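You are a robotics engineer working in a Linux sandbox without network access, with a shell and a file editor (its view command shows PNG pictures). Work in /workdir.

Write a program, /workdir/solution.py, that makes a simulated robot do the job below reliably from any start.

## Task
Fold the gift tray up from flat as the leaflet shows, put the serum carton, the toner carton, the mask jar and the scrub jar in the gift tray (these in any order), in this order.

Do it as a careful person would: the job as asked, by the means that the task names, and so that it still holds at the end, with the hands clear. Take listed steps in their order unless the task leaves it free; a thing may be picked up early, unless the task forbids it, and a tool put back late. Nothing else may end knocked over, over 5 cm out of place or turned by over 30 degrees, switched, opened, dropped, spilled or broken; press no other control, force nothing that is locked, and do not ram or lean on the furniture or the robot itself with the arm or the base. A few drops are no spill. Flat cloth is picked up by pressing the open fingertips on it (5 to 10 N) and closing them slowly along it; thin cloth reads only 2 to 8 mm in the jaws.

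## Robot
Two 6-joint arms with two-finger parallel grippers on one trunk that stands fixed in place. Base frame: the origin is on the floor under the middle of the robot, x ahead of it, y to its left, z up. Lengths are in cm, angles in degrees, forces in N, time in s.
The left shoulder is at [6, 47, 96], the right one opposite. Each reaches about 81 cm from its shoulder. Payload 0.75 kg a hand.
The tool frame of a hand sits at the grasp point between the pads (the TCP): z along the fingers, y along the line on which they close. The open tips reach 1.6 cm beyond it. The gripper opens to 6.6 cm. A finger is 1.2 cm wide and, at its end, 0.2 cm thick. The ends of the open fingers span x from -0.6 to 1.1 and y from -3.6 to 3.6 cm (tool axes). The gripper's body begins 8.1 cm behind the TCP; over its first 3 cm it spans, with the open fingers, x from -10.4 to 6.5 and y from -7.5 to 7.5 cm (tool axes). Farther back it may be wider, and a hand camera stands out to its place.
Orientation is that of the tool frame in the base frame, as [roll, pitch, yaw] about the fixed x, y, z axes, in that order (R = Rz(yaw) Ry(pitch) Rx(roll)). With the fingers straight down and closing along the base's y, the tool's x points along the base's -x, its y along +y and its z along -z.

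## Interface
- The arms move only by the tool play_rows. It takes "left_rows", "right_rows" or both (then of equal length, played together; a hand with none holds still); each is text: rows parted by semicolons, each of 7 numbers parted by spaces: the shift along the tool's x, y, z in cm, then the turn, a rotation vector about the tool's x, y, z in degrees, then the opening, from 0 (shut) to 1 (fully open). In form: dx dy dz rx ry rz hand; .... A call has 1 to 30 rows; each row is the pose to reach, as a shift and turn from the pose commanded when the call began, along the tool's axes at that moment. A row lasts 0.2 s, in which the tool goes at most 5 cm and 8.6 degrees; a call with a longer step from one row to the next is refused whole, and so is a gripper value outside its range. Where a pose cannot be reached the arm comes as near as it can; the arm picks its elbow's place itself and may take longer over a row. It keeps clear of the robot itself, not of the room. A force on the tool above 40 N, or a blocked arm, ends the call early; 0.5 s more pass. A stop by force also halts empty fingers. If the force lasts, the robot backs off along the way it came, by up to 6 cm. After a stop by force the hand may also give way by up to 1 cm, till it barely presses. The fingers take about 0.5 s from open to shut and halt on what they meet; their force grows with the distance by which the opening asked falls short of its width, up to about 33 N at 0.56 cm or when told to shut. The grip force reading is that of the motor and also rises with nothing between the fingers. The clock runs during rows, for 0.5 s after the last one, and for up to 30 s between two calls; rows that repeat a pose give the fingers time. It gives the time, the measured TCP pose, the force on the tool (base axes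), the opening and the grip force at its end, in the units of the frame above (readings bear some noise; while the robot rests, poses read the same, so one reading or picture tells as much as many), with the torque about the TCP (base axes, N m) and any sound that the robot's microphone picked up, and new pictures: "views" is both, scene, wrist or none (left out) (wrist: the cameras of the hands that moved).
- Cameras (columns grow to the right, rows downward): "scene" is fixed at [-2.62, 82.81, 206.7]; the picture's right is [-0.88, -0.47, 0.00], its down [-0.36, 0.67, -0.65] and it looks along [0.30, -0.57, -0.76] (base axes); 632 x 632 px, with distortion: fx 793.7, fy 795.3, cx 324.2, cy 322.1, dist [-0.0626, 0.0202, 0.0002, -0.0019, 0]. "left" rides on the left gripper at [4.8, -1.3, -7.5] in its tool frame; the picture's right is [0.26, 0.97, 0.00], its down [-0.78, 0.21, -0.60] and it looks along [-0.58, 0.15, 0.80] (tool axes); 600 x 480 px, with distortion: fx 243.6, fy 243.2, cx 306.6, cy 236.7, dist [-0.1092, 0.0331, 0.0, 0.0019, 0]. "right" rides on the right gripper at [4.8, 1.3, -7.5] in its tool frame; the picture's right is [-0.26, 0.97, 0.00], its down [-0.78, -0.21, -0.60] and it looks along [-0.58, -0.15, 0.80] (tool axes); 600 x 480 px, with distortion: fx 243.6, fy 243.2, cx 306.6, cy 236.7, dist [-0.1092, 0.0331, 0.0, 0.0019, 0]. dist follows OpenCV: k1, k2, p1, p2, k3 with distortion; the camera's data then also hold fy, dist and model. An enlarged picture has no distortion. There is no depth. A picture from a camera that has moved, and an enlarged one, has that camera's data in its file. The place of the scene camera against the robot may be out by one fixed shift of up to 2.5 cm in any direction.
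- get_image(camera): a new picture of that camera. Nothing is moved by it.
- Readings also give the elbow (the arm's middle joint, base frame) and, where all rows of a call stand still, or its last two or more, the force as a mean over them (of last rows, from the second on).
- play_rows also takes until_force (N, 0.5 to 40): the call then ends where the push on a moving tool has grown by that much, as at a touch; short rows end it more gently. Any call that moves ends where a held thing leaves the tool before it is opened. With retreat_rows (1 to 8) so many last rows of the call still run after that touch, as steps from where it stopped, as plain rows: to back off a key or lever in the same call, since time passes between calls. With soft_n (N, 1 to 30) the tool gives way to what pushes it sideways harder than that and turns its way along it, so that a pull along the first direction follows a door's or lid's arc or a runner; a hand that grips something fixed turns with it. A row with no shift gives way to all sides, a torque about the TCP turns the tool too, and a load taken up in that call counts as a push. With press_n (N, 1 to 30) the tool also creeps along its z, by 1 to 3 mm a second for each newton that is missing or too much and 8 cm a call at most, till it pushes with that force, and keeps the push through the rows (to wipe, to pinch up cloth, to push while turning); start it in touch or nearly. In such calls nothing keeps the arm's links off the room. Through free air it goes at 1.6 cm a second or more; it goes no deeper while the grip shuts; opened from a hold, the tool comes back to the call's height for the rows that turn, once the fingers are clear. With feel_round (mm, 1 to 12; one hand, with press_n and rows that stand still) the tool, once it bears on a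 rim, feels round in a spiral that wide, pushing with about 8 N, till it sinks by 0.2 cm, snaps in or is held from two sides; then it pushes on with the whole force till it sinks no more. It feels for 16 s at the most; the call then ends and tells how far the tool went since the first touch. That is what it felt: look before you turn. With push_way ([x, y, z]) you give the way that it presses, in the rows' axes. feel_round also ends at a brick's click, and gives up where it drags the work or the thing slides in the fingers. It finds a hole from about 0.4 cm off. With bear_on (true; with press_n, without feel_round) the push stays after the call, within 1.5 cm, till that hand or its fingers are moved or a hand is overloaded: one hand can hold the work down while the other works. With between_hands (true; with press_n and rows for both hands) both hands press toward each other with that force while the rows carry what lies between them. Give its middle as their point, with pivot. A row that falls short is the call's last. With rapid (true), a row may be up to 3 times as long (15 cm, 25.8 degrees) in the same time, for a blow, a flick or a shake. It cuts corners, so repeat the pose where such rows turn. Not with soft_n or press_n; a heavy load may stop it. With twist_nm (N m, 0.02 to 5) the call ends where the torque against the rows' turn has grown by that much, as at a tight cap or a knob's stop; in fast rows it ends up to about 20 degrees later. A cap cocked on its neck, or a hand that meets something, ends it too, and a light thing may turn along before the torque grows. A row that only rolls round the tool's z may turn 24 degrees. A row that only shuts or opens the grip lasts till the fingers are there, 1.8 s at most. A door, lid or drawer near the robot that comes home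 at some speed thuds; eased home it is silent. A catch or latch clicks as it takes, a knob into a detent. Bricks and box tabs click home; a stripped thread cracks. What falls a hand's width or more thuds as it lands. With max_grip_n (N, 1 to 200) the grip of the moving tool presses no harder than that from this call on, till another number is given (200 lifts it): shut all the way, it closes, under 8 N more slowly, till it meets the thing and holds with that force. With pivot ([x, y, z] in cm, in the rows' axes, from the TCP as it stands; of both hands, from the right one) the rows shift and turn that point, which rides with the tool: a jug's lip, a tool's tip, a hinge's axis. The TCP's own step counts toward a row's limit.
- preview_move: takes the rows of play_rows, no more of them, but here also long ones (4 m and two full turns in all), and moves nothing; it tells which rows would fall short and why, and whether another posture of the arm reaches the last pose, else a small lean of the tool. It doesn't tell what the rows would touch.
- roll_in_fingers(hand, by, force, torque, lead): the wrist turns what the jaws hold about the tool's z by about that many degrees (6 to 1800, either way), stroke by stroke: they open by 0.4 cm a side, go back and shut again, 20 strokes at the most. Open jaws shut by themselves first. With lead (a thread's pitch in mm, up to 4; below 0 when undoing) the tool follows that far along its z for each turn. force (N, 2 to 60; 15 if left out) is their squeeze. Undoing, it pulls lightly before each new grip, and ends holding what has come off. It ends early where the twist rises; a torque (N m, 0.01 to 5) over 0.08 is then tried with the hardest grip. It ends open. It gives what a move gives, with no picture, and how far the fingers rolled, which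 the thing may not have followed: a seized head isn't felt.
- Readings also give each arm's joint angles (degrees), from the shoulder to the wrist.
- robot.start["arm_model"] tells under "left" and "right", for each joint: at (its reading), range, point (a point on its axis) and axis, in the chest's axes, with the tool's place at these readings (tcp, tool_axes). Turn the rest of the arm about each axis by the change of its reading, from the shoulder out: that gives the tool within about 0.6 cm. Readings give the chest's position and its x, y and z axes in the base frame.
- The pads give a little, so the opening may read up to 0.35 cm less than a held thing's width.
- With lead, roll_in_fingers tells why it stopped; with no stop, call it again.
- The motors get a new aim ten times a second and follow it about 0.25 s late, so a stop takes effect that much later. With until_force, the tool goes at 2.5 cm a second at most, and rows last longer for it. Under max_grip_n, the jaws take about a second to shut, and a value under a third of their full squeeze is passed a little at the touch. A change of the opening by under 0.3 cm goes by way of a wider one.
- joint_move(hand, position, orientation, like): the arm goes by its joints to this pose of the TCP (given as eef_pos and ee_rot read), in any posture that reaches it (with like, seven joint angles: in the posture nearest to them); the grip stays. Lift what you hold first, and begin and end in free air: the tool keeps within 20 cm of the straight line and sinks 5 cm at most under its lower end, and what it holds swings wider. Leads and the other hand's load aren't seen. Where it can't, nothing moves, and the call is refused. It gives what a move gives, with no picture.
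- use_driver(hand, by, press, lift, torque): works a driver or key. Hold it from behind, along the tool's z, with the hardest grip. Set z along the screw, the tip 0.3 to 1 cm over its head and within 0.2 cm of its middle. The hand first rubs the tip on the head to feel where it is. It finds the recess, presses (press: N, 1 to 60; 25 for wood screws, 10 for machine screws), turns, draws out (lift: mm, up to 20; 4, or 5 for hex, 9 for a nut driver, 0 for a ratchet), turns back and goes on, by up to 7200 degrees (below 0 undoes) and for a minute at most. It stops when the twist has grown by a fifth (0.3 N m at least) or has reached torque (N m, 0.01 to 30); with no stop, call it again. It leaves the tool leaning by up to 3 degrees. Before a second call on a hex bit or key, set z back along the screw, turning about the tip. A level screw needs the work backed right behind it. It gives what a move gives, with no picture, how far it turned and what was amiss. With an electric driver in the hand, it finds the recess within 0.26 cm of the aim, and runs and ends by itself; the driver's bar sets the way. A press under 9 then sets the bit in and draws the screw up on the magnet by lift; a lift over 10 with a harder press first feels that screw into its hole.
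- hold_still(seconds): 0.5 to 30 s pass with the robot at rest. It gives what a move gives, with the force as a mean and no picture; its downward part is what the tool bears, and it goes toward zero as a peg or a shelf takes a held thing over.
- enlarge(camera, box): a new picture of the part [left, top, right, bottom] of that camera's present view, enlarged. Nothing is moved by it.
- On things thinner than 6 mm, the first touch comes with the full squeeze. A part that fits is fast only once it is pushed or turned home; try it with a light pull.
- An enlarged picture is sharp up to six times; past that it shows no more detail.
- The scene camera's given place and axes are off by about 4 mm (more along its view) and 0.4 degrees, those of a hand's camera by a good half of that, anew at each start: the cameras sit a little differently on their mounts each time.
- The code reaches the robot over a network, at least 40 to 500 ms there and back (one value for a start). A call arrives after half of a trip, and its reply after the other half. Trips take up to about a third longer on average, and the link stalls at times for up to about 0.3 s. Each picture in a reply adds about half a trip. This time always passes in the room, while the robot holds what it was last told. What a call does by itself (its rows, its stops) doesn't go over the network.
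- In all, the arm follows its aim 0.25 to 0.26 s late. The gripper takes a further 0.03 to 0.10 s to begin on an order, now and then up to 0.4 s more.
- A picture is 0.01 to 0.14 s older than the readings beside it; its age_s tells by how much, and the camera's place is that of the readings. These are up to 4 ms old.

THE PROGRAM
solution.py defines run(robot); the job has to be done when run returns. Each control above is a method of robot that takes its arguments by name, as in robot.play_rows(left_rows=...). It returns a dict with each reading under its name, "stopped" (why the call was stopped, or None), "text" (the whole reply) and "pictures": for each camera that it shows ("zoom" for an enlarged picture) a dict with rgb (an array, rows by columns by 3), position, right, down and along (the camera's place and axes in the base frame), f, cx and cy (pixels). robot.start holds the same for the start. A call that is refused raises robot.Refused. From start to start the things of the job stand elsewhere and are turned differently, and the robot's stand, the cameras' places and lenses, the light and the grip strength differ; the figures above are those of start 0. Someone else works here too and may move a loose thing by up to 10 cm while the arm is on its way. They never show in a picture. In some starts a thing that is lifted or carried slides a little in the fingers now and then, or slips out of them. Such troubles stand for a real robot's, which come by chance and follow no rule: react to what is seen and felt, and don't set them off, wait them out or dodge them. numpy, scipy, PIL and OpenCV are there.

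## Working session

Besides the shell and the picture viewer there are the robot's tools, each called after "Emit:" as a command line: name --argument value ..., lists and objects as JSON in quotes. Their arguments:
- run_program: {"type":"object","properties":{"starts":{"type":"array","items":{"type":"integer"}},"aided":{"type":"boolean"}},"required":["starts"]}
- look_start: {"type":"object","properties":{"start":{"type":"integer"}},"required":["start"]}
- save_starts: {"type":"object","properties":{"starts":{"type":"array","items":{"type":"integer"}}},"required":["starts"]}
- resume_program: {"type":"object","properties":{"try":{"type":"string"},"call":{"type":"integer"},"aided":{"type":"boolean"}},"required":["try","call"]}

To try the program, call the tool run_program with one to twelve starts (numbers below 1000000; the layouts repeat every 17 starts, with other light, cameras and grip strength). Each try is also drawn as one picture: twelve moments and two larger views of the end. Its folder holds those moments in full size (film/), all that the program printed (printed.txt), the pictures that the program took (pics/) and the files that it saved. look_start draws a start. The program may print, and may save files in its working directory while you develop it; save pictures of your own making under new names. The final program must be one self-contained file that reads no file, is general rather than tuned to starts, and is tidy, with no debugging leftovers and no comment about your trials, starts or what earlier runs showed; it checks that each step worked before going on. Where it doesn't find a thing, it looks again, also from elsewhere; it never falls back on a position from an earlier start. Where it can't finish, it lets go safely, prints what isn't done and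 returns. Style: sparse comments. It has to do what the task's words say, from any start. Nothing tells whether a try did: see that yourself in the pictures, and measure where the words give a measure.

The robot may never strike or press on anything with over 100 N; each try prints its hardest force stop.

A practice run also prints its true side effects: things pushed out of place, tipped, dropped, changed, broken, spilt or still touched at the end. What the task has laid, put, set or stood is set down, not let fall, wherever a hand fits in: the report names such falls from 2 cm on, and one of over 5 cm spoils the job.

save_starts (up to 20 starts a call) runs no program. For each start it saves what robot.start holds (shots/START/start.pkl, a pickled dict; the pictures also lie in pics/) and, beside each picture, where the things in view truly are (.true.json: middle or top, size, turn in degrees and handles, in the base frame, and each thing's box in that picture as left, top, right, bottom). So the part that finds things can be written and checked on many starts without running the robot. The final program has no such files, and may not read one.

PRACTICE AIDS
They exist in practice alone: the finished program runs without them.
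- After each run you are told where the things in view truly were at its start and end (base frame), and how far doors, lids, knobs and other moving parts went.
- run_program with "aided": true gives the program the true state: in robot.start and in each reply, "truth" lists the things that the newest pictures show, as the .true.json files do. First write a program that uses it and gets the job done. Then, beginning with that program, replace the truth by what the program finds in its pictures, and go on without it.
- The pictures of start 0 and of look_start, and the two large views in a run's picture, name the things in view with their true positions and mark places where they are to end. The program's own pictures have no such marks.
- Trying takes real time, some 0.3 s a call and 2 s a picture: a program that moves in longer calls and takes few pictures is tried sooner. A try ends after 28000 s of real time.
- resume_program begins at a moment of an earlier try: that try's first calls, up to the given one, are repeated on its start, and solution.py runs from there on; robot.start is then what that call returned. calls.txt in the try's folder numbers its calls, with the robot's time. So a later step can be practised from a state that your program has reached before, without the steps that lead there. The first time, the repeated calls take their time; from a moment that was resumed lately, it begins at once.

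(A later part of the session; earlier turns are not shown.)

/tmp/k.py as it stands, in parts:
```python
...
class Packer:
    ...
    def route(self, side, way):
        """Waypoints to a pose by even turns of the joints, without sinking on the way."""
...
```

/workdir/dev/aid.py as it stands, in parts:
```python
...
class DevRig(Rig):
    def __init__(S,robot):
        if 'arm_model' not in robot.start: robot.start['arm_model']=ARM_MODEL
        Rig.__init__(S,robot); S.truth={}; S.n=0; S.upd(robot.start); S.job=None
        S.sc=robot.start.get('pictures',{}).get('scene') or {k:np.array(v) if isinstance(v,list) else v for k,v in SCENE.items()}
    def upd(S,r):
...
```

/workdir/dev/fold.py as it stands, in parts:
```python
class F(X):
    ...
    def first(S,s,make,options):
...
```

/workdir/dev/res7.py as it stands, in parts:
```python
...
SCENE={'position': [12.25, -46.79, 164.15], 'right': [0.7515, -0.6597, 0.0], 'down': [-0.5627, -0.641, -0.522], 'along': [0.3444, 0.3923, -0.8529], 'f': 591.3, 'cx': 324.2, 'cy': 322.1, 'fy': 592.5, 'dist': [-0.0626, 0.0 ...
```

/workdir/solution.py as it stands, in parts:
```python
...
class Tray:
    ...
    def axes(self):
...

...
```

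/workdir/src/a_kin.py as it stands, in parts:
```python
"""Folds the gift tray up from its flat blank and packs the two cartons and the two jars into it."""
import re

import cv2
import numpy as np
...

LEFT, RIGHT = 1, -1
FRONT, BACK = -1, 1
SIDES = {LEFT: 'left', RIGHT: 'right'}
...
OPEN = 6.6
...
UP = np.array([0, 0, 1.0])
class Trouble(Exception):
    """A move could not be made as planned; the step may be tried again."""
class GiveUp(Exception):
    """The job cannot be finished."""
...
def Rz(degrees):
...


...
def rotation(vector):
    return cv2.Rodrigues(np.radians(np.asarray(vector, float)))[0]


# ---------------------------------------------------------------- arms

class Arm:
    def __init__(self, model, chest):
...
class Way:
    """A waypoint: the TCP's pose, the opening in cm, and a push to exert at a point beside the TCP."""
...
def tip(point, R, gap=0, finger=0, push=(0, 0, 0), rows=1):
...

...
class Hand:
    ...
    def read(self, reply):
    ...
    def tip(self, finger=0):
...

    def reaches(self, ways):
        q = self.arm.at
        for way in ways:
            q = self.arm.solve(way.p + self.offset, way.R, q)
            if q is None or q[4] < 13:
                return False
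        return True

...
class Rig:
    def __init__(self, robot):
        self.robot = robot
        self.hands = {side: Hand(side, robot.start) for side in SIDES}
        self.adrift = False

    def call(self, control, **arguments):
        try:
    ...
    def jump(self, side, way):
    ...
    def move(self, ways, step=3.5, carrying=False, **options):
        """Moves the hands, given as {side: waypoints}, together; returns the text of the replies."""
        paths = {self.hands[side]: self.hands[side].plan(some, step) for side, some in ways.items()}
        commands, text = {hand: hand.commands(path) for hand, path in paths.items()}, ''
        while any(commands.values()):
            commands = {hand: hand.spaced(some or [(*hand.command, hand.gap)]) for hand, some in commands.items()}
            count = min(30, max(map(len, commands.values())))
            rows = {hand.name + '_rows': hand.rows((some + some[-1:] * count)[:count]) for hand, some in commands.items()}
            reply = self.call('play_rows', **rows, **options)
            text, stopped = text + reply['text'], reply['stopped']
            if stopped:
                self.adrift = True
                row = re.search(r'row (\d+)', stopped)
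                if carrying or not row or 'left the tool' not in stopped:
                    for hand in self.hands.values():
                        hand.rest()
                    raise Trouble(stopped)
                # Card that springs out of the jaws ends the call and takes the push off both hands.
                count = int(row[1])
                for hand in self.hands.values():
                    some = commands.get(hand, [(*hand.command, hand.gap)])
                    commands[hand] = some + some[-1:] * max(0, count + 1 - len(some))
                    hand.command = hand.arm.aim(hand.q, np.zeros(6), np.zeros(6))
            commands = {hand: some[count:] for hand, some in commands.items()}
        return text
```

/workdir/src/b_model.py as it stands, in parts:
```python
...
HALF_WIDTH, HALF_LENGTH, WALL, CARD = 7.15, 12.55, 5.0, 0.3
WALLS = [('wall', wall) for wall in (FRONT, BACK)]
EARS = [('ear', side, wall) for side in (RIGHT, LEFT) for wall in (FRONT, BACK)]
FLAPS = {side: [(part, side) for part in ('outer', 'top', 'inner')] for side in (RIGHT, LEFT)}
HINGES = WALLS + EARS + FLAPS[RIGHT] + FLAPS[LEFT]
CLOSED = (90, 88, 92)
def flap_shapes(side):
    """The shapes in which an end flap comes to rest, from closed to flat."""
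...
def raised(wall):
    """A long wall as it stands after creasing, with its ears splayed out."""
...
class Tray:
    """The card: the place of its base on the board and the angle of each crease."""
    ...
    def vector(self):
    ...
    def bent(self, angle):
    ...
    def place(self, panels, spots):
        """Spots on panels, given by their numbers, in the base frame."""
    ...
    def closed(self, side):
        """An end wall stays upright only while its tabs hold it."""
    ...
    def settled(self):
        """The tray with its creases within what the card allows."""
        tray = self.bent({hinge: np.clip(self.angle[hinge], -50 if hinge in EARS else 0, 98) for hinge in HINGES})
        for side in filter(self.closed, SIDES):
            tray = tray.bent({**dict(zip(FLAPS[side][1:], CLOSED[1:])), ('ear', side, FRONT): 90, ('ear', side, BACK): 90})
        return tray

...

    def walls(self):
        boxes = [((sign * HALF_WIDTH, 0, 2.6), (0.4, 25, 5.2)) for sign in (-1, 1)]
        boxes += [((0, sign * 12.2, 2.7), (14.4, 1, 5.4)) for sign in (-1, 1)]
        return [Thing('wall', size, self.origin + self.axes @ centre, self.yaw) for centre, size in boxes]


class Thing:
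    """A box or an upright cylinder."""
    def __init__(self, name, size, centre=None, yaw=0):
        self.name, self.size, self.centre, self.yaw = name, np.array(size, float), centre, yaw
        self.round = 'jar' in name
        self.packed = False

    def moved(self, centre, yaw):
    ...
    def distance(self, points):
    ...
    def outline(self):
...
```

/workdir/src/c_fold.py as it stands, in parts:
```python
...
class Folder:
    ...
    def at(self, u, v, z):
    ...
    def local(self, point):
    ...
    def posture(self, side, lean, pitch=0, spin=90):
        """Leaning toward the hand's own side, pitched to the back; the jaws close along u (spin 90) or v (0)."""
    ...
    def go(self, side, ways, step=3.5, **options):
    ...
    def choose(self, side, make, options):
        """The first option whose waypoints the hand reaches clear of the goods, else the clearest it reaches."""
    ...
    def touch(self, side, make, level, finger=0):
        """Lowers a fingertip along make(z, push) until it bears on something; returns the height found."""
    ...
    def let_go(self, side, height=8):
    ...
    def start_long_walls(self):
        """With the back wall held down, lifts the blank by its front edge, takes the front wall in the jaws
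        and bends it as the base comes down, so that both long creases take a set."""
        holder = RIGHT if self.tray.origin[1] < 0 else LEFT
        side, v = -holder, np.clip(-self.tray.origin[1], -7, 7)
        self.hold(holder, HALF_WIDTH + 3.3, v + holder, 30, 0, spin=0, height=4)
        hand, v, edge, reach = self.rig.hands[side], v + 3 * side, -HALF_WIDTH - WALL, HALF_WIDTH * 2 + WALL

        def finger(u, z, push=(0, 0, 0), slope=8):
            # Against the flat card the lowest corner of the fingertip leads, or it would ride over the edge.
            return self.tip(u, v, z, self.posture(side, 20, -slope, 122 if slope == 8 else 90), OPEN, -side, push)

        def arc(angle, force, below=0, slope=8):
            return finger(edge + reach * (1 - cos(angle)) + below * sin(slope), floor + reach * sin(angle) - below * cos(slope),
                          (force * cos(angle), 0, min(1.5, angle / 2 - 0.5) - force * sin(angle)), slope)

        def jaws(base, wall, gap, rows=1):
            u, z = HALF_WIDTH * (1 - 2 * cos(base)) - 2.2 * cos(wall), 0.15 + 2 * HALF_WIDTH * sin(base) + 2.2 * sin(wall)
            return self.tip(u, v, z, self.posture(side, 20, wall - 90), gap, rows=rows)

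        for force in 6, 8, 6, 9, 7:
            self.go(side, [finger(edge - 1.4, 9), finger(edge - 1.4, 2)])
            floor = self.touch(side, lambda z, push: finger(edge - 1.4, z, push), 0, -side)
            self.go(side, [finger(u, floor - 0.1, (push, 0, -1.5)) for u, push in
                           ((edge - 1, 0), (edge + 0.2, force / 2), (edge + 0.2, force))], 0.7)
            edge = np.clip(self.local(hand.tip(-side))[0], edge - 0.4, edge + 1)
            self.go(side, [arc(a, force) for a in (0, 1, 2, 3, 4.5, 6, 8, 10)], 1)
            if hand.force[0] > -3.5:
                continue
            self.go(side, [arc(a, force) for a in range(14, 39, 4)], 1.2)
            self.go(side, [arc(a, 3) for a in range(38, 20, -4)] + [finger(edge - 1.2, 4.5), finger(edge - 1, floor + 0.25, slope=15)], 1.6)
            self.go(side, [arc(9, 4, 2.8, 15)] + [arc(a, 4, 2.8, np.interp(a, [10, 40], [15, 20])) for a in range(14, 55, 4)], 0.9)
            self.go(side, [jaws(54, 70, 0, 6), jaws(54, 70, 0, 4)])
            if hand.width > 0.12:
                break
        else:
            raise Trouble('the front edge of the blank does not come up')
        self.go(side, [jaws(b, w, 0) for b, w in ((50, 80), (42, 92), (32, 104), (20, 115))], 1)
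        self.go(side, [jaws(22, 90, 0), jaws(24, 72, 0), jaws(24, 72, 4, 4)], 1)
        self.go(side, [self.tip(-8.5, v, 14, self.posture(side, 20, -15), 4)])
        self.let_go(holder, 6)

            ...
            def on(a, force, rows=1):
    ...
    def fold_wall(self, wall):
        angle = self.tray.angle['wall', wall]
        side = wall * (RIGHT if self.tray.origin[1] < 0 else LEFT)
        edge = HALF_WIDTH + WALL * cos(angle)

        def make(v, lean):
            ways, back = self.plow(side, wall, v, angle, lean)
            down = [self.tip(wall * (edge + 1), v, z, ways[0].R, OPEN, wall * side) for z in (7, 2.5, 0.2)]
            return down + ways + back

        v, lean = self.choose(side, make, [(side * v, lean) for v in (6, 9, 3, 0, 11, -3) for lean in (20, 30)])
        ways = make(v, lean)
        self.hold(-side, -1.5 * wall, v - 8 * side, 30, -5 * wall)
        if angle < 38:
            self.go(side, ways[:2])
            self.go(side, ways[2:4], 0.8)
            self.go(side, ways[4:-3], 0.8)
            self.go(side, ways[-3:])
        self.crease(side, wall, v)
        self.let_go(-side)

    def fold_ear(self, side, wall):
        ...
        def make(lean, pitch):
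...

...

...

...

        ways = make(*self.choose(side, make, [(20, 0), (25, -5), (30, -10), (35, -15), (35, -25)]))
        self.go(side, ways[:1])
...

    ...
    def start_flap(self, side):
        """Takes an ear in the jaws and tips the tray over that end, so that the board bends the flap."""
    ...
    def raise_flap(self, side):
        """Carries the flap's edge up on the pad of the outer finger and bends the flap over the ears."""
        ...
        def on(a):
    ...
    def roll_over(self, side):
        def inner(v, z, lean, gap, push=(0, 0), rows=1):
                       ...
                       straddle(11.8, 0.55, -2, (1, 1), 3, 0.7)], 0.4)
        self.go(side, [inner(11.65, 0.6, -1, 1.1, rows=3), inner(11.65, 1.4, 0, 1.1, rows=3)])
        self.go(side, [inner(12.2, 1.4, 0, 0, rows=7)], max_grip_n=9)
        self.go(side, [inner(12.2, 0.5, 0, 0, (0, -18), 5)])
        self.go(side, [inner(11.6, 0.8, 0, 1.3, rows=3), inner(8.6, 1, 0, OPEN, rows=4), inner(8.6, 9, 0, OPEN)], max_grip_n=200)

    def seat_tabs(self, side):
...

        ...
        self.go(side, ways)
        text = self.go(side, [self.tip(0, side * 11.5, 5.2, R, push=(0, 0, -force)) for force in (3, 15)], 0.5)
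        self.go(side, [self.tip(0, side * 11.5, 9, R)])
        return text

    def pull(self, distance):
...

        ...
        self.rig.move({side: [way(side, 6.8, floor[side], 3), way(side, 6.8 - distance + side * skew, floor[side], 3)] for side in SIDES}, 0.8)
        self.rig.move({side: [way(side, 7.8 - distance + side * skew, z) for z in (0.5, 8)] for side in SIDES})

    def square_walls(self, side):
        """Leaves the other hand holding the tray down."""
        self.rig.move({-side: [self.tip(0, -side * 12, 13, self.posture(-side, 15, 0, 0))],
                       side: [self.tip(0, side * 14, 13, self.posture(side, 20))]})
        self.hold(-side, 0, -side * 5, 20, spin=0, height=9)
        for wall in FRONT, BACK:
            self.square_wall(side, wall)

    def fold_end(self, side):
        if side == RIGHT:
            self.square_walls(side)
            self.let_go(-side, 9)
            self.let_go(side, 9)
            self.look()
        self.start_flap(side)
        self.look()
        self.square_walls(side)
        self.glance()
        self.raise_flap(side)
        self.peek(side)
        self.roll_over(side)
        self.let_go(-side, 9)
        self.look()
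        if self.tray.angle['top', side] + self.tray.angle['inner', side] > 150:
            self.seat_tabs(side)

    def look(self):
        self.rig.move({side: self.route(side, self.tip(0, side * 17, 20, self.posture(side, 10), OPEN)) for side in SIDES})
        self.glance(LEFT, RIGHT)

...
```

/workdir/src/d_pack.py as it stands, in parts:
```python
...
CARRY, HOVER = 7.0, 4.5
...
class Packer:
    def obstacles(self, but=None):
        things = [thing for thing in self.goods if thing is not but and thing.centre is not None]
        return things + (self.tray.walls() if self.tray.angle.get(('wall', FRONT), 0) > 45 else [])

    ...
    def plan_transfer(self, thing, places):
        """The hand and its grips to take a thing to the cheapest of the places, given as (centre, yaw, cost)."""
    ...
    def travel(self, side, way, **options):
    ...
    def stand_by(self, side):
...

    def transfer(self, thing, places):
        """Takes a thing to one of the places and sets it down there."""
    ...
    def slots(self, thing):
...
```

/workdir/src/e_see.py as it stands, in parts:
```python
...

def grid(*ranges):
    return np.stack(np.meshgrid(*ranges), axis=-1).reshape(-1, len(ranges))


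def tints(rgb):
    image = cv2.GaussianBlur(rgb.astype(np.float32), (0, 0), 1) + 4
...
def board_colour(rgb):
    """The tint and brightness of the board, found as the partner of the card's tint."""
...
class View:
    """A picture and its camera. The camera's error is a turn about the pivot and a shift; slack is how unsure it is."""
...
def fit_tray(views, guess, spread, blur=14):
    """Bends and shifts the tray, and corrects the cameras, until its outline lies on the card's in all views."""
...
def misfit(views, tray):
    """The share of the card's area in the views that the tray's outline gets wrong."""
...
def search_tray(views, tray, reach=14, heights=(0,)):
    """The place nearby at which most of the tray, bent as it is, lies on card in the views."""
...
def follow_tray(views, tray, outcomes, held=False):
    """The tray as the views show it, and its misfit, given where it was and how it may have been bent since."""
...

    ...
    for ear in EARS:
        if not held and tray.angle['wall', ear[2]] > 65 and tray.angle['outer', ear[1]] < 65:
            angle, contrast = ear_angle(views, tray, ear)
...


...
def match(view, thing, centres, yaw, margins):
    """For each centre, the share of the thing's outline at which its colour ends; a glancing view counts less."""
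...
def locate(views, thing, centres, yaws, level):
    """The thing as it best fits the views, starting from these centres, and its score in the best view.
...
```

View /tmp/m.png

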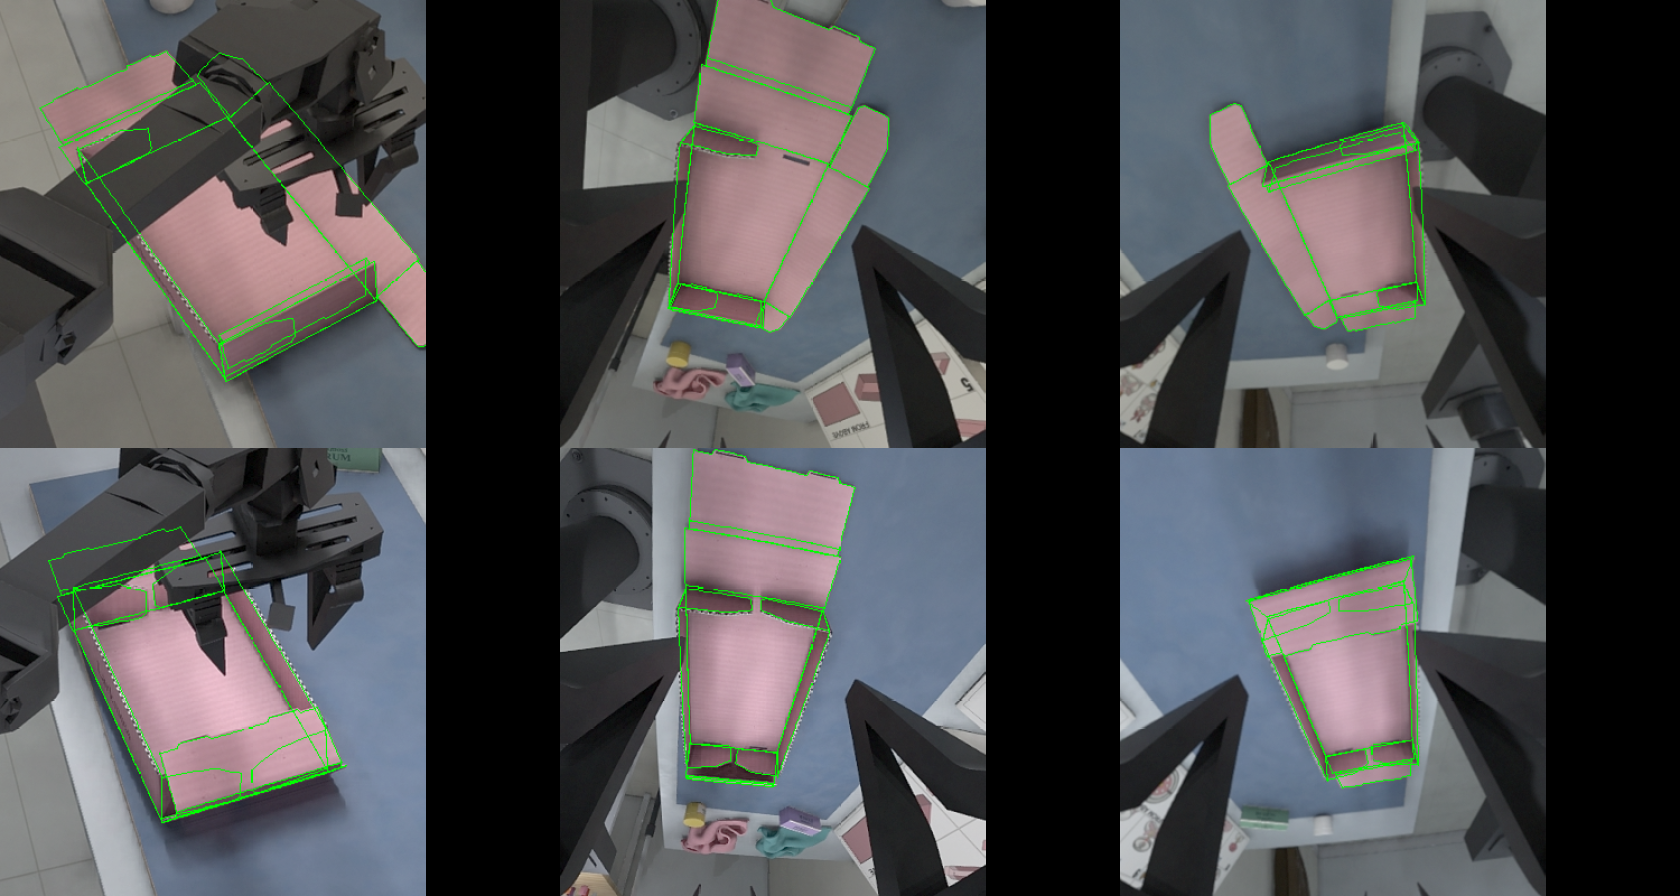

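```bash
cd /workdir; python3 - <<'E'
s=open('src/b_model.py').read()
s=s.replace('''tray = tray.bent({**dict(zip(FLAPS[side][1:], CLOSED[1:])), ('ear', side, FRONT): 90, ('ear', side, BACK): 90})''','''tray = tray.bent(dict(zip(FLAPS[side][1:], CLOSED[1:])))''')
s=s.replace('''        self.round = 'jar' in name
        self.packed = False
''','''        self.round = 'jar' in name
''')
s=s.replace('''    def walls(self):''','''    def holds(self, thing):
        if thing.centre is None or not (self.closed(LEFT) and self.closed(RIGHT)):
            return False
        return (abs((thing.outline() - self.origin) @ self.axes)[:, :2] < (HALF_WIDTH + 0.5, HALF_LENGTH)).all()

    def walls(self):''')
open('src/b_model.py','w').write(s)
s=open('src/e_see.py').read()
s=s.replace("tray.angle['wall', ear[2]] > 65 and tray.angle['outer', ear[1]] < 65:","tray.angle['wall', ear[2]] > 65 and tray.angle[ear] > 12 and tray.angle['outer', ear[1]] < 33:")
s+='''

class Eyes:
    def view(self, camera, around=None, half=28, slack=None):
        """A new picture of a hand's camera, or of the scene camera enlarged round a place."""
        if camera == SCENE:
            wide = self.rig.robot.start['pictures']['scene']
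            x, y, z = np.array([wide['right'], wide['down'], wide['along']]) @ (around - wide['position'])
            size = np.array(wide['rgb'].shape[1::-1]) - 1
            middle = np.clip([wide['cx'] + wide['f'] * x / z, wide['cy'] + wide['f'] * y / z], 0, size)
            box = np.clip([middle - wide['f'] * half / z, middle + wide['f'] * half / z], 0, size)
            picture = self.rig.call('enlarge', camera='scene', box=box.astype(int).ravel().tolist())['pictures']['zoom']
            pivot, slack = np.array(picture['position']), slack or (0.1, 0.15)
        else:
            picture = self.rig.call('get_image', camera=SIDES[camera])['pictures'][SIDES[camera]]
            pivot, slack = self.rig.hands[camera].p, slack or (0.5, 0.15)
        if camera not in self.colours:
            self.colours[camera] = board_colour(picture['rgb'])
        return View(picture, self.colours[camera], pivot, self.errors[camera], slack)

    def look_from(self, u=0, v=17, z=20, lean=10, spin=90):
        ways = {side: self.tip(min(u, 50 - self.tray.origin[0]), side * v, z, self.posture(side, lean, 0, spin), OPEN) for side in SIDES}
        if self.rig.adrift:
            self.rig.adrift = False
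            for side, way in ways.items():
                self.rig.jump(side, way)
        self.rig.move({side: self.route(side, way) for side, way in ways.items()})

    def calibrate(self):
        """Finds the flat blank and, from its outline, how the cameras truly stand; tells whether that worked."""
        self.look_from()
        self.errors = {camera: np.zeros(6) for camera in (SCENE, LEFT, RIGHT)}
        views = [self.view(SCENE, self.tray.origin, 34, (0.4, 1.3))] + [self.view(side, slack=(3, 0.35)) for side in (LEFT, RIGHT)]
        tray = fit_tray(views, search_tray(views, self.tray, 16, (-3, 0, 3)), np.r_[3, 3, 2, 6, np.full(len(HINGES), 0.1)], 28)
        if misfit(views, tray) > 0.07:
            return False
        self.tray, self.errors = tray, {camera: view.error for camera, view in zip(self.errors, views)}
        return True

    def find_blank(self):
        ahead = np.array(self.rig.robot.start['chest position']) + [44, 0, -21]
        for shift in (0, 0, 0), (0, 14, 0), (0, -14, 0), (8, 0, 4):
            self.tray, self.colours = Tray(ahead + shift, 0), {}
            if self.calibrate() and self.calibrate():
                return
        raise GiveUp('the blank is not to be seen')

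    def look(self):
        """Brings the tray's place and creases up to date; returns the views."""
        for pose in (), (3, 22, 23, 5), (-3, 14, 22, 15):
            self.look_from(*pose)
            views = [self.view(SCENE, self.at(0, 0, 2)), self.view(LEFT), self.view(RIGHT)]
            tray, wrong = follow_tray(views, self.tray, self.outcomes)
            if wrong < 0.09:
                self.tray, self.outcomes = tray, []
                return views
        raise GiveUp('the tray is not to be made out')

    def peek(self, side):
        """Looks at one end flap while the other hand holds the tray."""
        self.go(side, [self.tip(0, side * 19, 16, self.posture(side, 15, 0, 0), OPEN)])
        views = [self.view(SCENE, self.at(0, 0, 2)), self.view(side, slack=(0.8, 0.25))]
        self.tray = follow_tray(views, self.tray, flap_shapes(side)[1:], held=True)[0]

    def level(self, thing):
        """The height of what a thing stands on: the tray's base, the board or the table."""
        if self.tray.holds(thing):
            return self.tray.origin[2] + CARD
        beside = self.board.distance(thing.outline() * [1, 1, 0] + self.board.centre * UP) > 0
        return self.tray.origin[2] - BOARD[2] * beside.mean()

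    def spot(self, views, thing, around, reach):
        """Looks for a thing in the views within reach of a place and notes where it is; tells whether it was there."""
        centres = around * [1, 1, 0] + grid(*[np.arange(-r, r + 1) for r in reach], [self.tray.origin[2] + thing.size[2] / 2])
        found, score = locate(views, thing, centres, np.arange(0, 180, 15), self.level)
        if score > 0.4:
            thing.centre, thing.yaw = found.centre, found.yaw
        return score > 0.4

    def survey(self, views):
        """Finds the goods whose places are not known, from as many places as it takes."""
        missing, views = [thing for thing in self.goods if thing.centre is None], list(views)
        for pose in (2, 36, 22, 0), (-6, 30, 21, 0, 0), (8, 30, 21, 0, 0), (0, 42, 24, 0, 30), (8, 16, 22, 5, 30):
            if not missing:
                return
            self.look_from(*pose)
            views += [view for side in SIDES for view in (self.view(SCENE, self.at(2, side * 26, 0)), self.view(side))]
            if self.board is None:
                centres = self.tray.origin + grid(range(-12, 13), range(-12, 13), [-BOARD[2] / 2])
                self.board = locate(views, Thing('board', BOARD), centres, range(-12, 13, 3), lambda _: self.tray.origin[2] - BOARD[2])[0]
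            missing = [thing for thing in missing if not self.spot(views, thing, self.board.centre, (23, 56))]
        if missing:
            raise GiveUp(f'the {missing[0].name} is not to be seen')

    def inspect(self, side, thing):
        """Finds a thing anew from just above it, as the hand's readings count places."""
        view = self.view(side)
        view.error = np.r_[view.error[:3], -self.rig.hands[side].offset]
        if not self.spot([view], thing, thing.centre, (12, 12)):
            thing.centre = None
            raise Trouble(f'the {thing.name} is not where it was')
'''
open('src/e_see.py','w').write(s)

s=open('src/a_kin.py').read()
s=s.replace("LEFT, RIGHT = 1, -1\n","LEFT, RIGHT, SCENE = 1, -1, 0\n")
s=s.replace("        self.adrift = False\n\n    def call","        self.adrift = True  # whether the commanded poses are only roughly known\n\n    def call")
s=s.replace('''            if stopped:
                self.adrift = True
''','''            self.adrift |= bool(stopped) or 'out of reach' in reply['text']
            if stopped:
''')
s=s.replace("import re\n","import re\nfrom collections import Counter\n")
open('src/a_kin.py','w').write(s)
s=open('src/b_model.py').read()
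s=s.replace("WALLS = [","BOARD = (36, 72, 0.8)\nCARTON, JAR = (10, 3.5, 3.5), (4.5, 4.5, 4)\nWALLS = [",1)
open('src/b_model.py','w').write(s)
E
sed -i 's/^SCENE=/SCENE_=/' dev/res7.py dev/res16.py; sed -i 's/in SCENE.items/in SCENE_.items/' dev/aid.py; grep -n "SCENE" dev/fake.py dev/k2.py; cat dev/fake.py; cat dev/k2.py
```

```text
import sys,json,pickle,glob
from scipy.spatial import cKDTree
class FakeRobot:
    class Refused(Exception): pass
    def __init__(S,i):
        S.start=pickle.load(open(f'/workdir/shots/{i}/start.pkl','rb'))
        S.start['truth']=[t for f in glob.glob(f'/workdir/shots/{i}/pics/*.true.json') for t in json.load(open(f))['things']]
class FakeRig(DevRig):
    low={}; why={}
    def put(S,H,q,gap):
        H.force=np.array([0,0,9.]); H.q=H.goal=q; H.p,H.R=H.arm.pose(q); H.gap=gap; H.width=gap if gap>0.1 else getattr(S,"held",0.2)
    def jump(S,side,way):
        H=S.hands[side]; q=H.arm.solve(way.p,way.R,H.arm.at)
        if q is None: raise Trouble('jump')
        S.put(H,q,H.gap)
    def call(S,*a,**k): return {}
    def move(S,ways,step=3.5,**o):
        f=sys._getframe(1)
        while f.f_code.co_name in('go',): f=f.f_back
        name=f.f_back.f_code.co_name+'.'+f.f_code.co_name+':'+str(f.f_lineno)
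        paths={s:S.hands[s].plan(w,step) for s,w in ways.items()}
        for i in range(max(map(len,paths.values()))):
            for s,p in paths.items():
                q,gap,w=p[min(i,len(p)-1)]; S.put(S.hands[s],q,gap)
            if i%2: continue
            A,B=[hand_points(H.p,H.R,H.gap) for H in S.hands.values()]
            d=cKDTree(A).query(B)[0].min(); q5=min(S.hands[s].q[4] for s in ways)
            x=min((P[P[:,2]<96][:,0].min() if (P[:,2]<96).any() else 99) for P in (A,B))
            o=S.low.get(name,(99,99,99)); S.low[name]=(min(o[0],d),min(o[1],q5),min(o[2],x))
            if d<o[0]:
                dd,ii=cKDTree(A).query(B); j=dd.argmin(); HA,HB=S.hands.values()
                S.why[name]=(i,max(map(len,paths.values())),HA.R.T@(A[ii[j]]-HA.p),HB.R.T@(B[j]-HB.p),S.job.local(HA.tip()),S.job.local(HB.tip()))
        return ''
print=builtins.print
import traceback
def trial(i,x,y):
    r=FakeRobot(i)
    for t in r.start['truth']:
        if t['name']=='gift tray': t['centre'][0]=x; t['centre'][1]=y
    S=Aided(r,FakeRig); S.glance=lambda *a: None
    bad=[]
    def do(f,*a):
        try: S.look(); f(*a)
        except Trouble as e: bad.append('.'.join([f.name for f in traceback.extract_tb(e.__traceback__)][1:3])+str(a))
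    for s in SIDES: S.rig.jump(s,S.tip(0,s*14,14,S.posture(s,20)))
    do(S.pull,5 if x>42.5 else 1); do(S.start_long_walls)
    for w in (-1,1):
        S.tray.angle['wall',w]=20; do(S.fold_wall,w)
    for s in (-1,1):
        for w in (-1,1): do(S.fold_ear,s,w)
    for s in (-1,1):
        S.tray.angle['outer',s]=12; S.tray.angle['top',s]=0; do(S.fold_end,s)
    return bad

for x,y in eval(sys.argv[1]):
    FakeRig.low={}
    b=trial(7,x,y)
    print(x,y,b,np.round(np.min(list(FakeRig.low.values()),0),1),flush=True)
    for k,v in FakeRig.low.items():
        if v[0]<3 or v[1]<14: print('  ',k,np.round(v,1),*FakeRig.why[k])
```

```bash
cd /workdir; python3 - <<'E'
s=open('src/c_fold.py').read()
# --- start_long_walls
a=s.index("        for force in 6, 8, 6, 9, 7:"); b=s.index("        self.go(side, [jaws(b, w, 0) for b, w in ((50, 80)")
s=s[:a]+'''        if self.tray.angle['wall', FRONT] > 65:
            self.go(side, [self.tip(-HALF_WIDTH, v, 9, self.posture(side, 20), 4), jaws(0, 90, 4), jaws(0, 90, 0, 6)], 2)
            self.go(side, [jaws(base, 90 - base / 2.7, 0) for base in range(6, 55, 6)], 1)
        else:
            for force in 6, 8, 7:
                self.go(side, [finger(edge - 1.4, 9), finger(edge - 1.4, 2)])
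                floor = self.touch(side, lambda z, push: finger(edge - 1.4, z, push), 0, -side)
                self.go(side, [finger(u, floor - 0.1, (push, 0, -1.5)) for u, push in
                               ((edge - 1, 0), (edge + 0.2, force / 2), (edge + 0.2, force))], 0.7)
                edge = np.clip(self.local(hand.tip(-side))[0], edge - 0.4, edge + 1)
                self.go(side, [arc(a, force) for a in (0, 1, 2, 3, 4.5, 6, 8, 10)], 1)
                if hand.force[0] > -3.5:
                    continue
                self.go(side, [arc(a, force) for a in range(14, 39, 4)], 1.2)
                self.go(side, [arc(a, 3) for a in range(38, 20, -4)] + [finger(edge - 1.2, 4.5), finger(edge - 1, floor + 0.25, slope=15)], 1.6)
                self.go(side, [arc(9, 4, 2.8, 15)] + [arc(a, 4, 2.8, np.interp(a, [10, 40], [15, 20])) for a in range(14, 55, 4)], 0.9)
                self.go(side, [jaws(54, 70, 0, 6), jaws(54, 70, 0, 4)])
                if hand.width > 0.12:
                    break
            else:
                raise Trouble('the front edge of the blank does not come up')
'''+s[b:]
s=s.replace('''        holder = RIGHT if self.tray.origin[1] < 0 else LEFT
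''','''        self.outcomes = [{('wall', FRONT): 42, ('wall', BACK): 20}]
        holder = RIGHT if self.tray.origin[1] < 0 else LEFT
''')
s=s.replace('''        angle = self.tray.angle['wall', wall]
        side = wall''','''        angle = self.tray.angle['wall', wall]
        if angle < 11:
            return self.start_long_walls()
        self.outcomes = [raised(wall), {('wall', wall): 55}]
        side = wall''')
s=s.replace('''        ways = make(*self.choose(side, make, [(20, 0), (25, -5)''','''        self.outcomes = [{('ear', side, wall): 90}]
        ways = make(*self.choose(side, make, [(20, 0), (25, -5)''')
s=s.replace('''        self.go(side, [inner(11.65, 0.6, -1, 1.1, rows=3), inner(11.65, 1.4, 0, 1.1, rows=3)])
        self.go(side, [inner(12.2, 1.4, 0, 0, rows=7)], max_grip_n=9)
        self.go(side, [inner(12.2, 0.5, 0, 0, (0, -18), 5)])
''','''        if self.rig.hands[side].width < 1.6:
            self.go(side, [inner(11.65, 0.6, -1, 1.1, rows=3), inner(11.65, 1.4, 0, 1.1, rows=3)])
            self.go(side, [inner(12.2, 1.4, 0, 0, rows=7)], max_grip_n=9)
            self.go(side, [inner(12.2, 0.5, 0, 0, (0, -18), 5)])
''')
s=s.replace('''        text = self.go(side, [self.tip(0, side * 11.5, 5.2, R, push=(0, 0, -force)) for force in (3, 15)], 0.5)
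        self.go(side, [self.tip(0, side * 11.5, 9, R)])
        return text
''','''        self.go(side, [self.tip(0, side * 11.5, 5.2, R, push=(0, 0, -force)) for force in (3, 15)], 0.5)
        self.go(side, [self.tip(0, side * 11.5, 9, R)])
        self.seated.add(side)
''')
s=s.replace('''        self.rig.move({side: [way(side, 7.8 - distance + side * skew, z) for z in (0.5, 8)] for side in SIDES})
''','''        self.rig.move({side: [way(side, 7.8 - distance + side * skew, z) for z in (0.5, 8)] for side in SIDES})
        self.tray = Tray(self.at(-distance, 0, 0), 0)
        self.calibrate()

    def drag(self, home):
        """Takes a long wall in the jaws and slides the tray back to where it is worked on."""
        side, Q = LEFT if self.tray.origin[1] > 0 else RIGHT, home.axes @ self.tray.axes.T

        def make(wall, lean):
            grip = self.tip(wall * HALF_WIDTH, 0, 2, self.posture(side, lean))
            there = home.origin + Q @ (grip.p - self.tray.origin)
            return [Way(grip.p + 7 * UP, grip.R, 4), Way(grip.p, grip.R, 4), Way(grip.p, grip.R, 0, rows=6),
                    Way(there, Q @ grip.R, 0, rows=6), Way(there, Q @ grip.R, 3, rows=4), Way(there + 7 * UP, Q @ grip.R, 3)]

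        walls = (FRONT, BACK) if self.tray.origin[0] > home.origin[0] else (BACK, FRONT)
        ways = make(*self.choose(side, make, [(wall, lean) for wall in walls for lean in (10, 20, 30)]))
        self.stand_by(-side)
        self.go(side, ways[:1])
        self.go(side, ways[1:], 1)
        self.tray = Tray(home.origin, home.yaw, self.tray.angle)
''')
a=s.index("    def fold_end(self, side):")
s=s[:a]+'''    def fold_end(self, side):
        """Gives a flat end flap its first bend, or rolls a bent one over the ears and into its slots."""
        outer, top, _ = (self.tray.angle[hinge] for hinge in FLAPS[side])
        if outer < 6:
            if not self.tray.closed(-side):
                self.square_walls(side)
                self.let_go(-side, 9)
                self.let_go(side, 9)
                self.look()
            self.outcomes = flap_shapes(side)[3:]
            return self.start_flap(side)
        self.outcomes = flap_shapes(side)
        self.square_walls(side)
        if outer + top < 65:
            self.raise_flap(side)
            self.peek(side)
            if self.tray.angle['outer', side] + self.tray.angle['top', side] < 65:
                raise Trouble(f'the {SIDES[side]} flap did not come up')
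        self.roll_over(side)
        self.let_go(-side, 9)
'''
open('src/c_fold.py','w').write(s)

s=open('src/d_pack.py').read()
s=s.replace("self.tray.angle.get(('wall', FRONT), 0) > 45","self.tray.angle['wall', FRONT] > 45")
a=s.index("    def transfer(self, thing, places):")
s=s[:a]+'''    def approach(self, thing, places):
        """Brings a hand over a thing, following it if it has been moved; returns the hand and its two grips."""
        for _ in range(4):
            plan = self.plan_transfer(thing, places)[1]
            if not plan:
                raise Trouble(f'there is no way to move the {thing.name}')
            side, pick, put = plan
            was = thing.moved(thing.centre, thing.yaw)
            self.stand_by(-side)
            self.travel(side, pick.way(CARRY + 2, OPEN))
            self.go(side, [pick.way(HOVER, OPEN)])
            self.inspect(side, thing)
            swing = 0 if thing.round else (thing.yaw - was.yaw + 90) % 180 - 90
            if np.linalg.norm(thing.centre - was.centre) < 2 and abs(swing) < 12:
                pick.centre, pick.azimuth, put.rise = thing.centre, pick.azimuth + swing, pick.rise
                return side, pick, put
            self.go(side, [pick.way(CARRY + 2, OPEN)])
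        raise Trouble(f'the {thing.name} keeps moving')

    def set_down(self, side, grip):
        hand = self.rig.hands[side]
        self.travel(side, grip.way(CARRY, 0), carrying=True)
        self.go(side, [grip.way(HOVER, 0), grip.way(3, 0)], 1.2, carrying=True)
        if hand.force[2] > 15:
            raise Trouble('something lies where the load is to go')
        self.go(side, [grip.way(-0.2, 0)], 0.6, carrying=True)
        gap = hand.width + 1.1
        self.go(side, [grip.way(-0.2, gap), grip.way(-0.2, gap, 3), grip.way(HOVER, gap), grip.way(CARRY + 2, gap)], 1.5)

    def transfer(self, thing, places):
        """Takes a thing to one of the places and sets it down there, or else back where it was."""
        thing.seen = False
        side, pick, put = self.approach(thing, places)
        hand, thing.seen = self.rig.hands[side], False
        self.go(side, [pick.way(HOVER - 0.5, OPEN), pick.way(0, OPEN)], 1.2)
        self.go(side, [pick.way(0, 0, 5), pick.way(0, 0, 2)])
        if not -0.6 < hand.width - thing.size[1] < 0.9:
            self.go(side, [pick.way(0, OPEN, 3)])
            raise Trouble(f'the {thing.name} is not in the jaws')
        try:
            self.go(side, [pick.way(HOVER, 0), pick.way(CARRY, 0)], 1.5, carrying=True)
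            self.set_down(side, put)
        except Trouble:
            if hand.laden():
                self.let_go(side, CARRY + 1)
                self.set_down(side, pick)
            raise
        thing.centre, thing.yaw = put.centre, put.azimuth

    def in_the_way(self, thing, pull, margin=0):
        """Whether a thing lies where the card or the fingers will go, the blank being drawn forward by pull."""
        u, v, _ = np.array([self.local(p) for p in thing.outline()]).T
        zones = ((-16, 17, 13), (-14, 14.5, 20.5), (-8.5, 10, 25.5), (-4.5, 6.5, 29))
        if pull:
            zones = [(front - pull, back - pull, half) for front, back, half in zones] + [(-12.5, 12.5, 19), (-8, 11, 25)]
        return any(((u > front - margin) & (u < back + margin) & (abs(v) < half + margin)).any() for front, back, half in zones)

    def park(self, thing, pull):
        """Moves a thing to a free place on the board that the folding leaves alone."""
        places, others = [], self.obstacles(thing)
        for u, v, yaw in grid(np.arange(-14, 16.1, 1.5), np.arange(-33, 33.1, 1.5), (0,) if thing.round else (0, 45, 90, 135)):
            centre = self.board.centre + Rz(self.board.yaw) @ [u, v, (BOARD[2] + thing.size[2]) / 2]
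            there = thing.moved(centre, self.board.yaw + yaw)
            if abs(v) < 15 or centre[0] < 29 or self.in_the_way(there, pull, 1.2):
                continue
            space = min([5] + [other.distance(there.outline()).min() for other in others])
            if space > 2.5:
                places.append((centre, there.yaw, np.linalg.norm(centre - thing.centre) / 12 + max(0, centre[0] - 52) / 4 + 5 - space))
        self.transfer(thing, sorted(places, key=lambda place: place[2])[:12])

    def pack(self, thing):
        if not thing.seen:
            raise Trouble(f'the {thing.name} is not to be seen')
        spots = [(-2.5, 0), (3.3, 0)] if thing.round else [(0.4, 7.3), (0.4, -7.3)]
        places = [thing.moved(self.at(u, v, CARD + thing.size[2] / 2), self.tray.yaw) for u, v in spots]
        packed = [other for other in self.goods if other is not thing and self.tray.holds(other)]
        self.transfer(thing, [(place.centre, place.yaw, 0) for place in places
                              if all(other.distance(place.centre[None])[0] > 1 for other in packed)])
'''
open('src/d_pack.py','w').write(s)

s=open('src/b_model.py').read()
s=s.replace("        self.round = 'jar' in name\n","        self.round, self.seen = 'jar' in name, False\n")
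open('src/b_model.py','w').write(s)

s=open('src/a_kin.py').read()
s=s.replace('''    def reaches(self, ways):''','''    def laden(self):
        return self.gap == 0 and self.width > 2.8

    def reaches(self, ways):''')
s=s.replace("from collections import Counter\n","from collections import Counter\nfrom functools import partial\n")
s=s.replace('''    return cv2.Rodrigues(np.radians(np.asarray(vector, float)))[0]
''','''    return cv2.Rodrigues(np.radians(np.asarray(vector, float)))[0]


def grid(*ranges):
    return np.stack(np.meshgrid(*ranges), axis=-1).reshape(-1, len(ranges))
''')
open('src/a_kin.py','w').write(s)

s=open('src/e_see.py').read()
s=s.replace('''def grid(*ranges):
    return np.stack(np.meshgrid(*ranges), axis=-1).reshape(-1, len(ranges))


''','')
a=s.index("    def look_from("); b=s.index("    def calibrate(")
s=s[:a]+'''    def look_from(self, u=0, v=17, z=20, lean=10, spin=90):
        ways = {side: self.tip(min(u, 50 - self.tray.origin[0]), side * v, z, self.posture(side, lean, 0, spin), OPEN) for side in SIDES}
        self.rig.move({side: self.route(side, way) for side, way in ways.items()})
        if self.rig.adrift:
            self.rig.adrift = False
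            for side, way in ways.items():
                self.rig.jump(side, way)
            self.rig.move({side: [way] for side, way in ways.items()})

'''+s[b:]
a=s.index("    def spot(")
s=s[:a]+'''    def spot(self, views, thing, around, reach):
        """Looks for a thing in the views, within reach of a place, and notes where it is."""
        centres = around * [1, 1, 0] + grid(*[np.arange(-r, r + 1) for r in reach], [self.tray.origin[2] + thing.size[2] / 2])
        found, score = locate(views, thing, centres, np.arange(0, 180, 15), self.level)
        thing.seen = score > 0.4
        if thing.seen:
            thing.centre, thing.yaw = found.centre, found.yaw

    def survey(self, views):
        """Finds the goods whose places are in doubt, from as many places as it takes."""
        for thing in self.goods:
            if not thing.seen and thing.centre is not None:
                self.spot(views, thing, thing.centre, (3, 3))
        for pose in (2, 36, 22, 0), (-6, 30, 21, 0, 0), (8, 30, 21, 0, 0), (0, 42, 24, 0, 30), (0, 14, 22, 5, 30):
            missing = [thing for thing in self.goods if not thing.seen]
            if not missing:
                break
            self.look_from(*pose)
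            views = views + [view for side in SIDES for view in (self.view(SCENE, self.at(2, side * 26, 0)), self.view(side))]
            if self.board is None:
                centres = self.tray.origin + grid(range(-12, 13), range(-12, 13), [-BOARD[2] / 2])
                self.board = locate(views, Thing('board', BOARD), centres, range(-12, 13, 3), lambda _: self.tray.origin[2] - BOARD[2])[0]
            for thing in missing:
                self.spot(views, thing, self.board.centre, (23, 56))

    def inspect(self, side, thing):
        """Finds a thing anew from just above it, as the hand's readings count places."""
        view = self.view(side)
        view.error = np.r_[view.error[:3], -self.rig.hands[side].offset]
        self.spot([view], thing, thing.centre, (12, 12))
        if not thing.seen:
            raise Trouble(f'the {thing.name} is not where it was')
'''
open('src/e_see.py','w').write(s)
E
cat > src/f_job.py <<'E'


# ---------------------------------------------------------------- the job

class Job(Eyes, Folder, Packer):
    def __init__(self, robot):
        self.rig = Rig(robot)
        self.goods = [Thing('serum carton', CARTON), Thing('toner carton', CARTON), Thing('mask jar', JAR), Thing('scrub jar', JAR)]
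        self.tray = self.board = self.home = None
        self.outcomes, self.seated, self.tries = [], set(), Counter()

    def pull_needed(self):
        """A far blank is drawn so far that its edge overhangs the board's, but no farther than its base lies safe."""
        ahead = (Rz(-self.board.yaw) @ (self.board.centre - self.tray.origin))[0]
        pull = min(max(self.tray.origin[0] - 39.7, 6.85 - ahead), 12 - ahead)
        return pull if self.tray.origin[0] > 42.5 and pull > 1.5 else 0

    def chores(self, stuck):
        """What helps the folding along but is not asked for."""
        tray = self.tray
        flat = tray.angle['wall', FRONT] < 11
        pull = self.pull_needed() if flat else 0
        for thing in self.goods:
            if thing.seen and not tray.closed(LEFT if self.local(thing.centre)[1] > 0 else RIGHT):
                if self.in_the_way(thing, pull, 0 if flat else -1.5):
                    yield f'clear the {thing.name} away', partial(self.park, thing, pull)
        if pull:
            yield 'draw the blank near', partial(self.pull, pull)
        if flat or self.home is None:
            self.home = Tray([np.clip(tray.origin[0], 39.5, 42.3), *tray.origin[1:]], 0)
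        astray = max(np.linalg.norm(tray.origin - self.home.origin) / 4, abs(tray.yaw) / 10)
        if min(tray.angle[hinge] for hinge in WALLS) > 65 and astray > (0.4 if stuck else 1) and not any(map(tray.holds, self.goods)):
            yield 'slide the tray back', partial(self.drag, self.home)

    def folds(self):
        tray, names = self.tray, {FRONT: 'front', BACK: 'back'}
        for wall in FRONT, BACK:
            if tray.angle['wall', wall] < 65:
                yield f'raise the {names[wall]} wall', partial(self.fold_wall, wall)
        for _, side, wall in EARS:
            if tray.angle['ear', side, wall] < 68 and tray.angle['outer', side] < 33:
                yield f'fold in the {SIDES[side]} {names[wall]} ear', partial(self.fold_ear, side, wall)
        for side in RIGHT, LEFT:
            if not tray.closed(side):
                yield f'close the {SIDES[side]} end', partial(self.fold_end, side)
            if not tray.closed(side) or side not in self.seated:
                yield f'seat the {SIDES[side]} tabs', partial(self.seat_tabs, side)

    def loads(self):
        """The jars go in first, side by side in the middle, and the one from the farther side first."""
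        def order(thing):
            return not thing.round, thing.centre is None or self.local(thing.centre)[1] * self.tray.origin[1] > 0

        for thing in sorted(self.goods, key=order):
            if not (thing.seen and self.tray.holds(thing)):
                yield f'put the {thing.name} in the tray', partial(self.pack, thing)

    def next_step(self, stuck):
        """The first step that has tries left. Nothing is packed while a fold is missing."""
        needed = list(self.folds())[:1] or list(self.loads())
        steps = [step for step in needed if self.tries[step[0]] < 6]
        return next((step for step in self.chores(stuck) if self.tries[step[0]] < 3), steps[0]) if steps else None

    def back_off(self):
        """Lets go of whatever the hands have, setting a load down first, and lifts them clear."""
        for side in sorted(SIDES, key=lambda side: -self.rig.hands[side].p[2]):
            hand = self.rig.hands[side]
            for _ in range(3):
                try:
                    if hand.laden():
                        u, v, z = self.local(hand.tip())
                        for z in np.arange(z, 0, -1):
                            self.go(side, [self.tip(u, v, z, hand.arm.pose(hand.goal)[1])])
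                            if hand.force[2] > 10:
                                break
                    p, R = hand.p - hand.offset, hand.R
                    gap = min(OPEN, hand.width + 1.2)
                    self.go(side, [Way(p, R, gap, rows=3), Way([*p[:2], max(p[2], self.tray.origin[2] + 13)], R, gap)], 1.5, max_grip_n=200)
                    break
                except Trouble as trouble:
                    print(trouble)

    def work(self):
        self.find_blank()
        action, stuck, failures = None, False, 0
        while failures < 25:
            try:
                self.survey(self.look())
                step = self.next_step(stuck)
                if step is None:
                    return
                self.tries[step[0]] += 1
                step[1]()
                stuck = False
            except Trouble as trouble:
                print(trouble)
                stuck, failures = True, failures + 1
                self.back_off()


def run(robot):
    job = Job(robot)
    try:
        job.work()
    except (Trouble, GiveUp) as trouble:
        print(trouble)
        job.back_off()
    left = [name for name, _ in (*job.folds(), *job.loads())]
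    print('Not done: ' + '; '.join(left) if left else 'The tray is folded and packed.')
E
cat > dev/dbg.py <<'E'

# ======== development wrapper
import pickle,sys,builtins,traceback
np.set_printoptions(precision=1, suppress=True, linewidth=200)
def log(*a):
    with open('log.txt','a') as f: builtins.print(*a,file=f)
def print(*a):
    log('!!',*a); builtins.print(*[str(x)[:110] for x in a])
KEYS={'front wall':('wall',-1),'back wall':('wall',1)}
for s,n in SIDES.items():
    KEYS.update({n+' front ear':('ear',s,-1),n+' back ear':('ear',s,1),n+' outer wall':('outer',s),n+' wall top':('top',s),n+' inner wall':('inner',s)})
SHORT={k:''.join(w[0] for w in n.split()) for n,k in KEYS.items()}
_Rig=Rig
class Rig(_Rig):
    def __init__(S,robot):
        _Rig.__init__(S,robot); S.truth={}; S.n=0; S.t=0; S.pics=[]
    def call(S,control,**a):
        r=_Rig.call(S,control,**a); S.n+=1; S.t=r.get('time',S.t)
        for t in r.get('truth') or []: S.truth[t['name']]=t
        for l in r['text'].split('\n'):
            if not re.match(r'(time|left|right|chest|stops so far|taken|[0-9.]+ times|$)',l) or 'short' in l or 'reach' in l: log('   >>',l[:200])
        return r
    def ang(S):
        if 'gift tray' not in S.truth: return ''
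        T=S.truth['gift tray']
        return ' '.join(f"{''.join(w[0] for w in n.split()[2:])}={t['now']:.0f}" for n,t in sorted(S.truth.items()) if abs(t.get('now',0))>1.5)+f" T{T['centre'][0]},{T['centre'][1]},{T['yaw']+90:.0f}"
    def move(S,ways,step=3.5,**o):
        f=sys._getframe(1)
        while f.f_code.co_name in('go','travel'): f=f.f_back
        try: return _Rig.move(S,ways,step,**o)
        finally:
            if f.f_code.co_name not in ('look_from','stand_by'):
              for s in ways:
                H=S.hands[s]
                log(f'[{S.n}] {f.f_code.co_name} {H.name[0]} {S.job.local(H.tip(-1))}{S.job.local(H.tip(1)) if H.width>0.3 else ""} w{H.width:.2f} e{H.p-H.arm.pose(H.goal)[0]} o{H.offset[2]:.1f} F{H.force.round()} q5={H.q[4]:.0f}',S.ang())
_View=View
class View(_View):
    def __init__(S,picture,*a):
        _View.__init__(S,picture,*a); S.args=({**picture,'rgb':cv2.imencode('.png',picture['rgb'])[1]},*a)
_follow=follow_tray; _locate=locate; K=[0]
def dump(views,**k):
    K[0]+=1; pickle.dump(dict(views=[(v.args,v.error) for v in views],**k),open(f'v{K[0]:03d}.pkl','wb')); return K[0]
def follow_tray(views,tray,outcomes,held=False):
    t,w=_follow(views,tray,outcomes,held)
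    k=dump(views,was=tray.vector(),outcomes=outcomes,held=held,tray=t.vector(),truth=JOB.rig.truth)
    log(f'LOOK v{k} t={JOB.rig.t:.0f} {t.vector()[:4]} w={w:.3f}',' '.join(f'{SHORT[h]}={t.angle[h]:.0f}' for h in HINGES if abs(t.angle[h])>3),'|',JOB.rig.ang())
    return t,w
def locate(views,thing,centres,yaws,level):
    f,sc=_locate(views,thing,centres,yaws,level); t=JOB.rig.truth.get(thing.name)
    k=dump(views,name=thing.name,size=thing.size,found=(f.centre,f.yaw),centres=centres) if len(views)==1 or sc<0.5 else ''
    log(f'SPOT v{k} {thing.name} n={len(views)} {f.centre} {f.yaw:.0f} s={sc:.2f}',(t['centre'],t['yaw']) if t else '')
    return f,sc
_Job=Job
class Job(_Job):
    def __init__(S,robot):
        global JOB
        _Job.__init__(S,robot); S.rig.job=JOB=S
    def calibrate(S):
        ok=_Job.calibrate(S); log('CAL',ok,S.tray.vector()[:4],*S.errors.values(),S.rig.ang()); return ok
    def next_step(S,stuck):
        s=_Job.next_step(S,stuck)
        if s: log('STEP',s[0],S.tries[s[0]]+1)
        return s
    def work(S):
        try: _Job.work(S)
        except (Trouble,GiveUp): raise
        except Exception: log(traceback.format_exc()); builtins.print(traceback.format_exc()[-400:])
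        builtins.print('retried:',{k:v for k,v in S.tries.items() if v>1+('end' in k or 'front wall' in k)})
E
cat > mk3 <<'E'
#!/bin/bash
cd /workdir; cat src/a_kin.py src/b_model.py src/c_fold.py src/d_pack.py src/e_see.py src/f_job.py "$@" > solution.py; python3 -m pyflakes solution.py 2>/dev/null | grep -v redefin; python3 -c "import ast;ast.parse(open('solution.py').read())"
E
chmod +x mk3; ./mk3 dev/dbg.py; wc -l solution.py
```

```text
1472 solution.py
```

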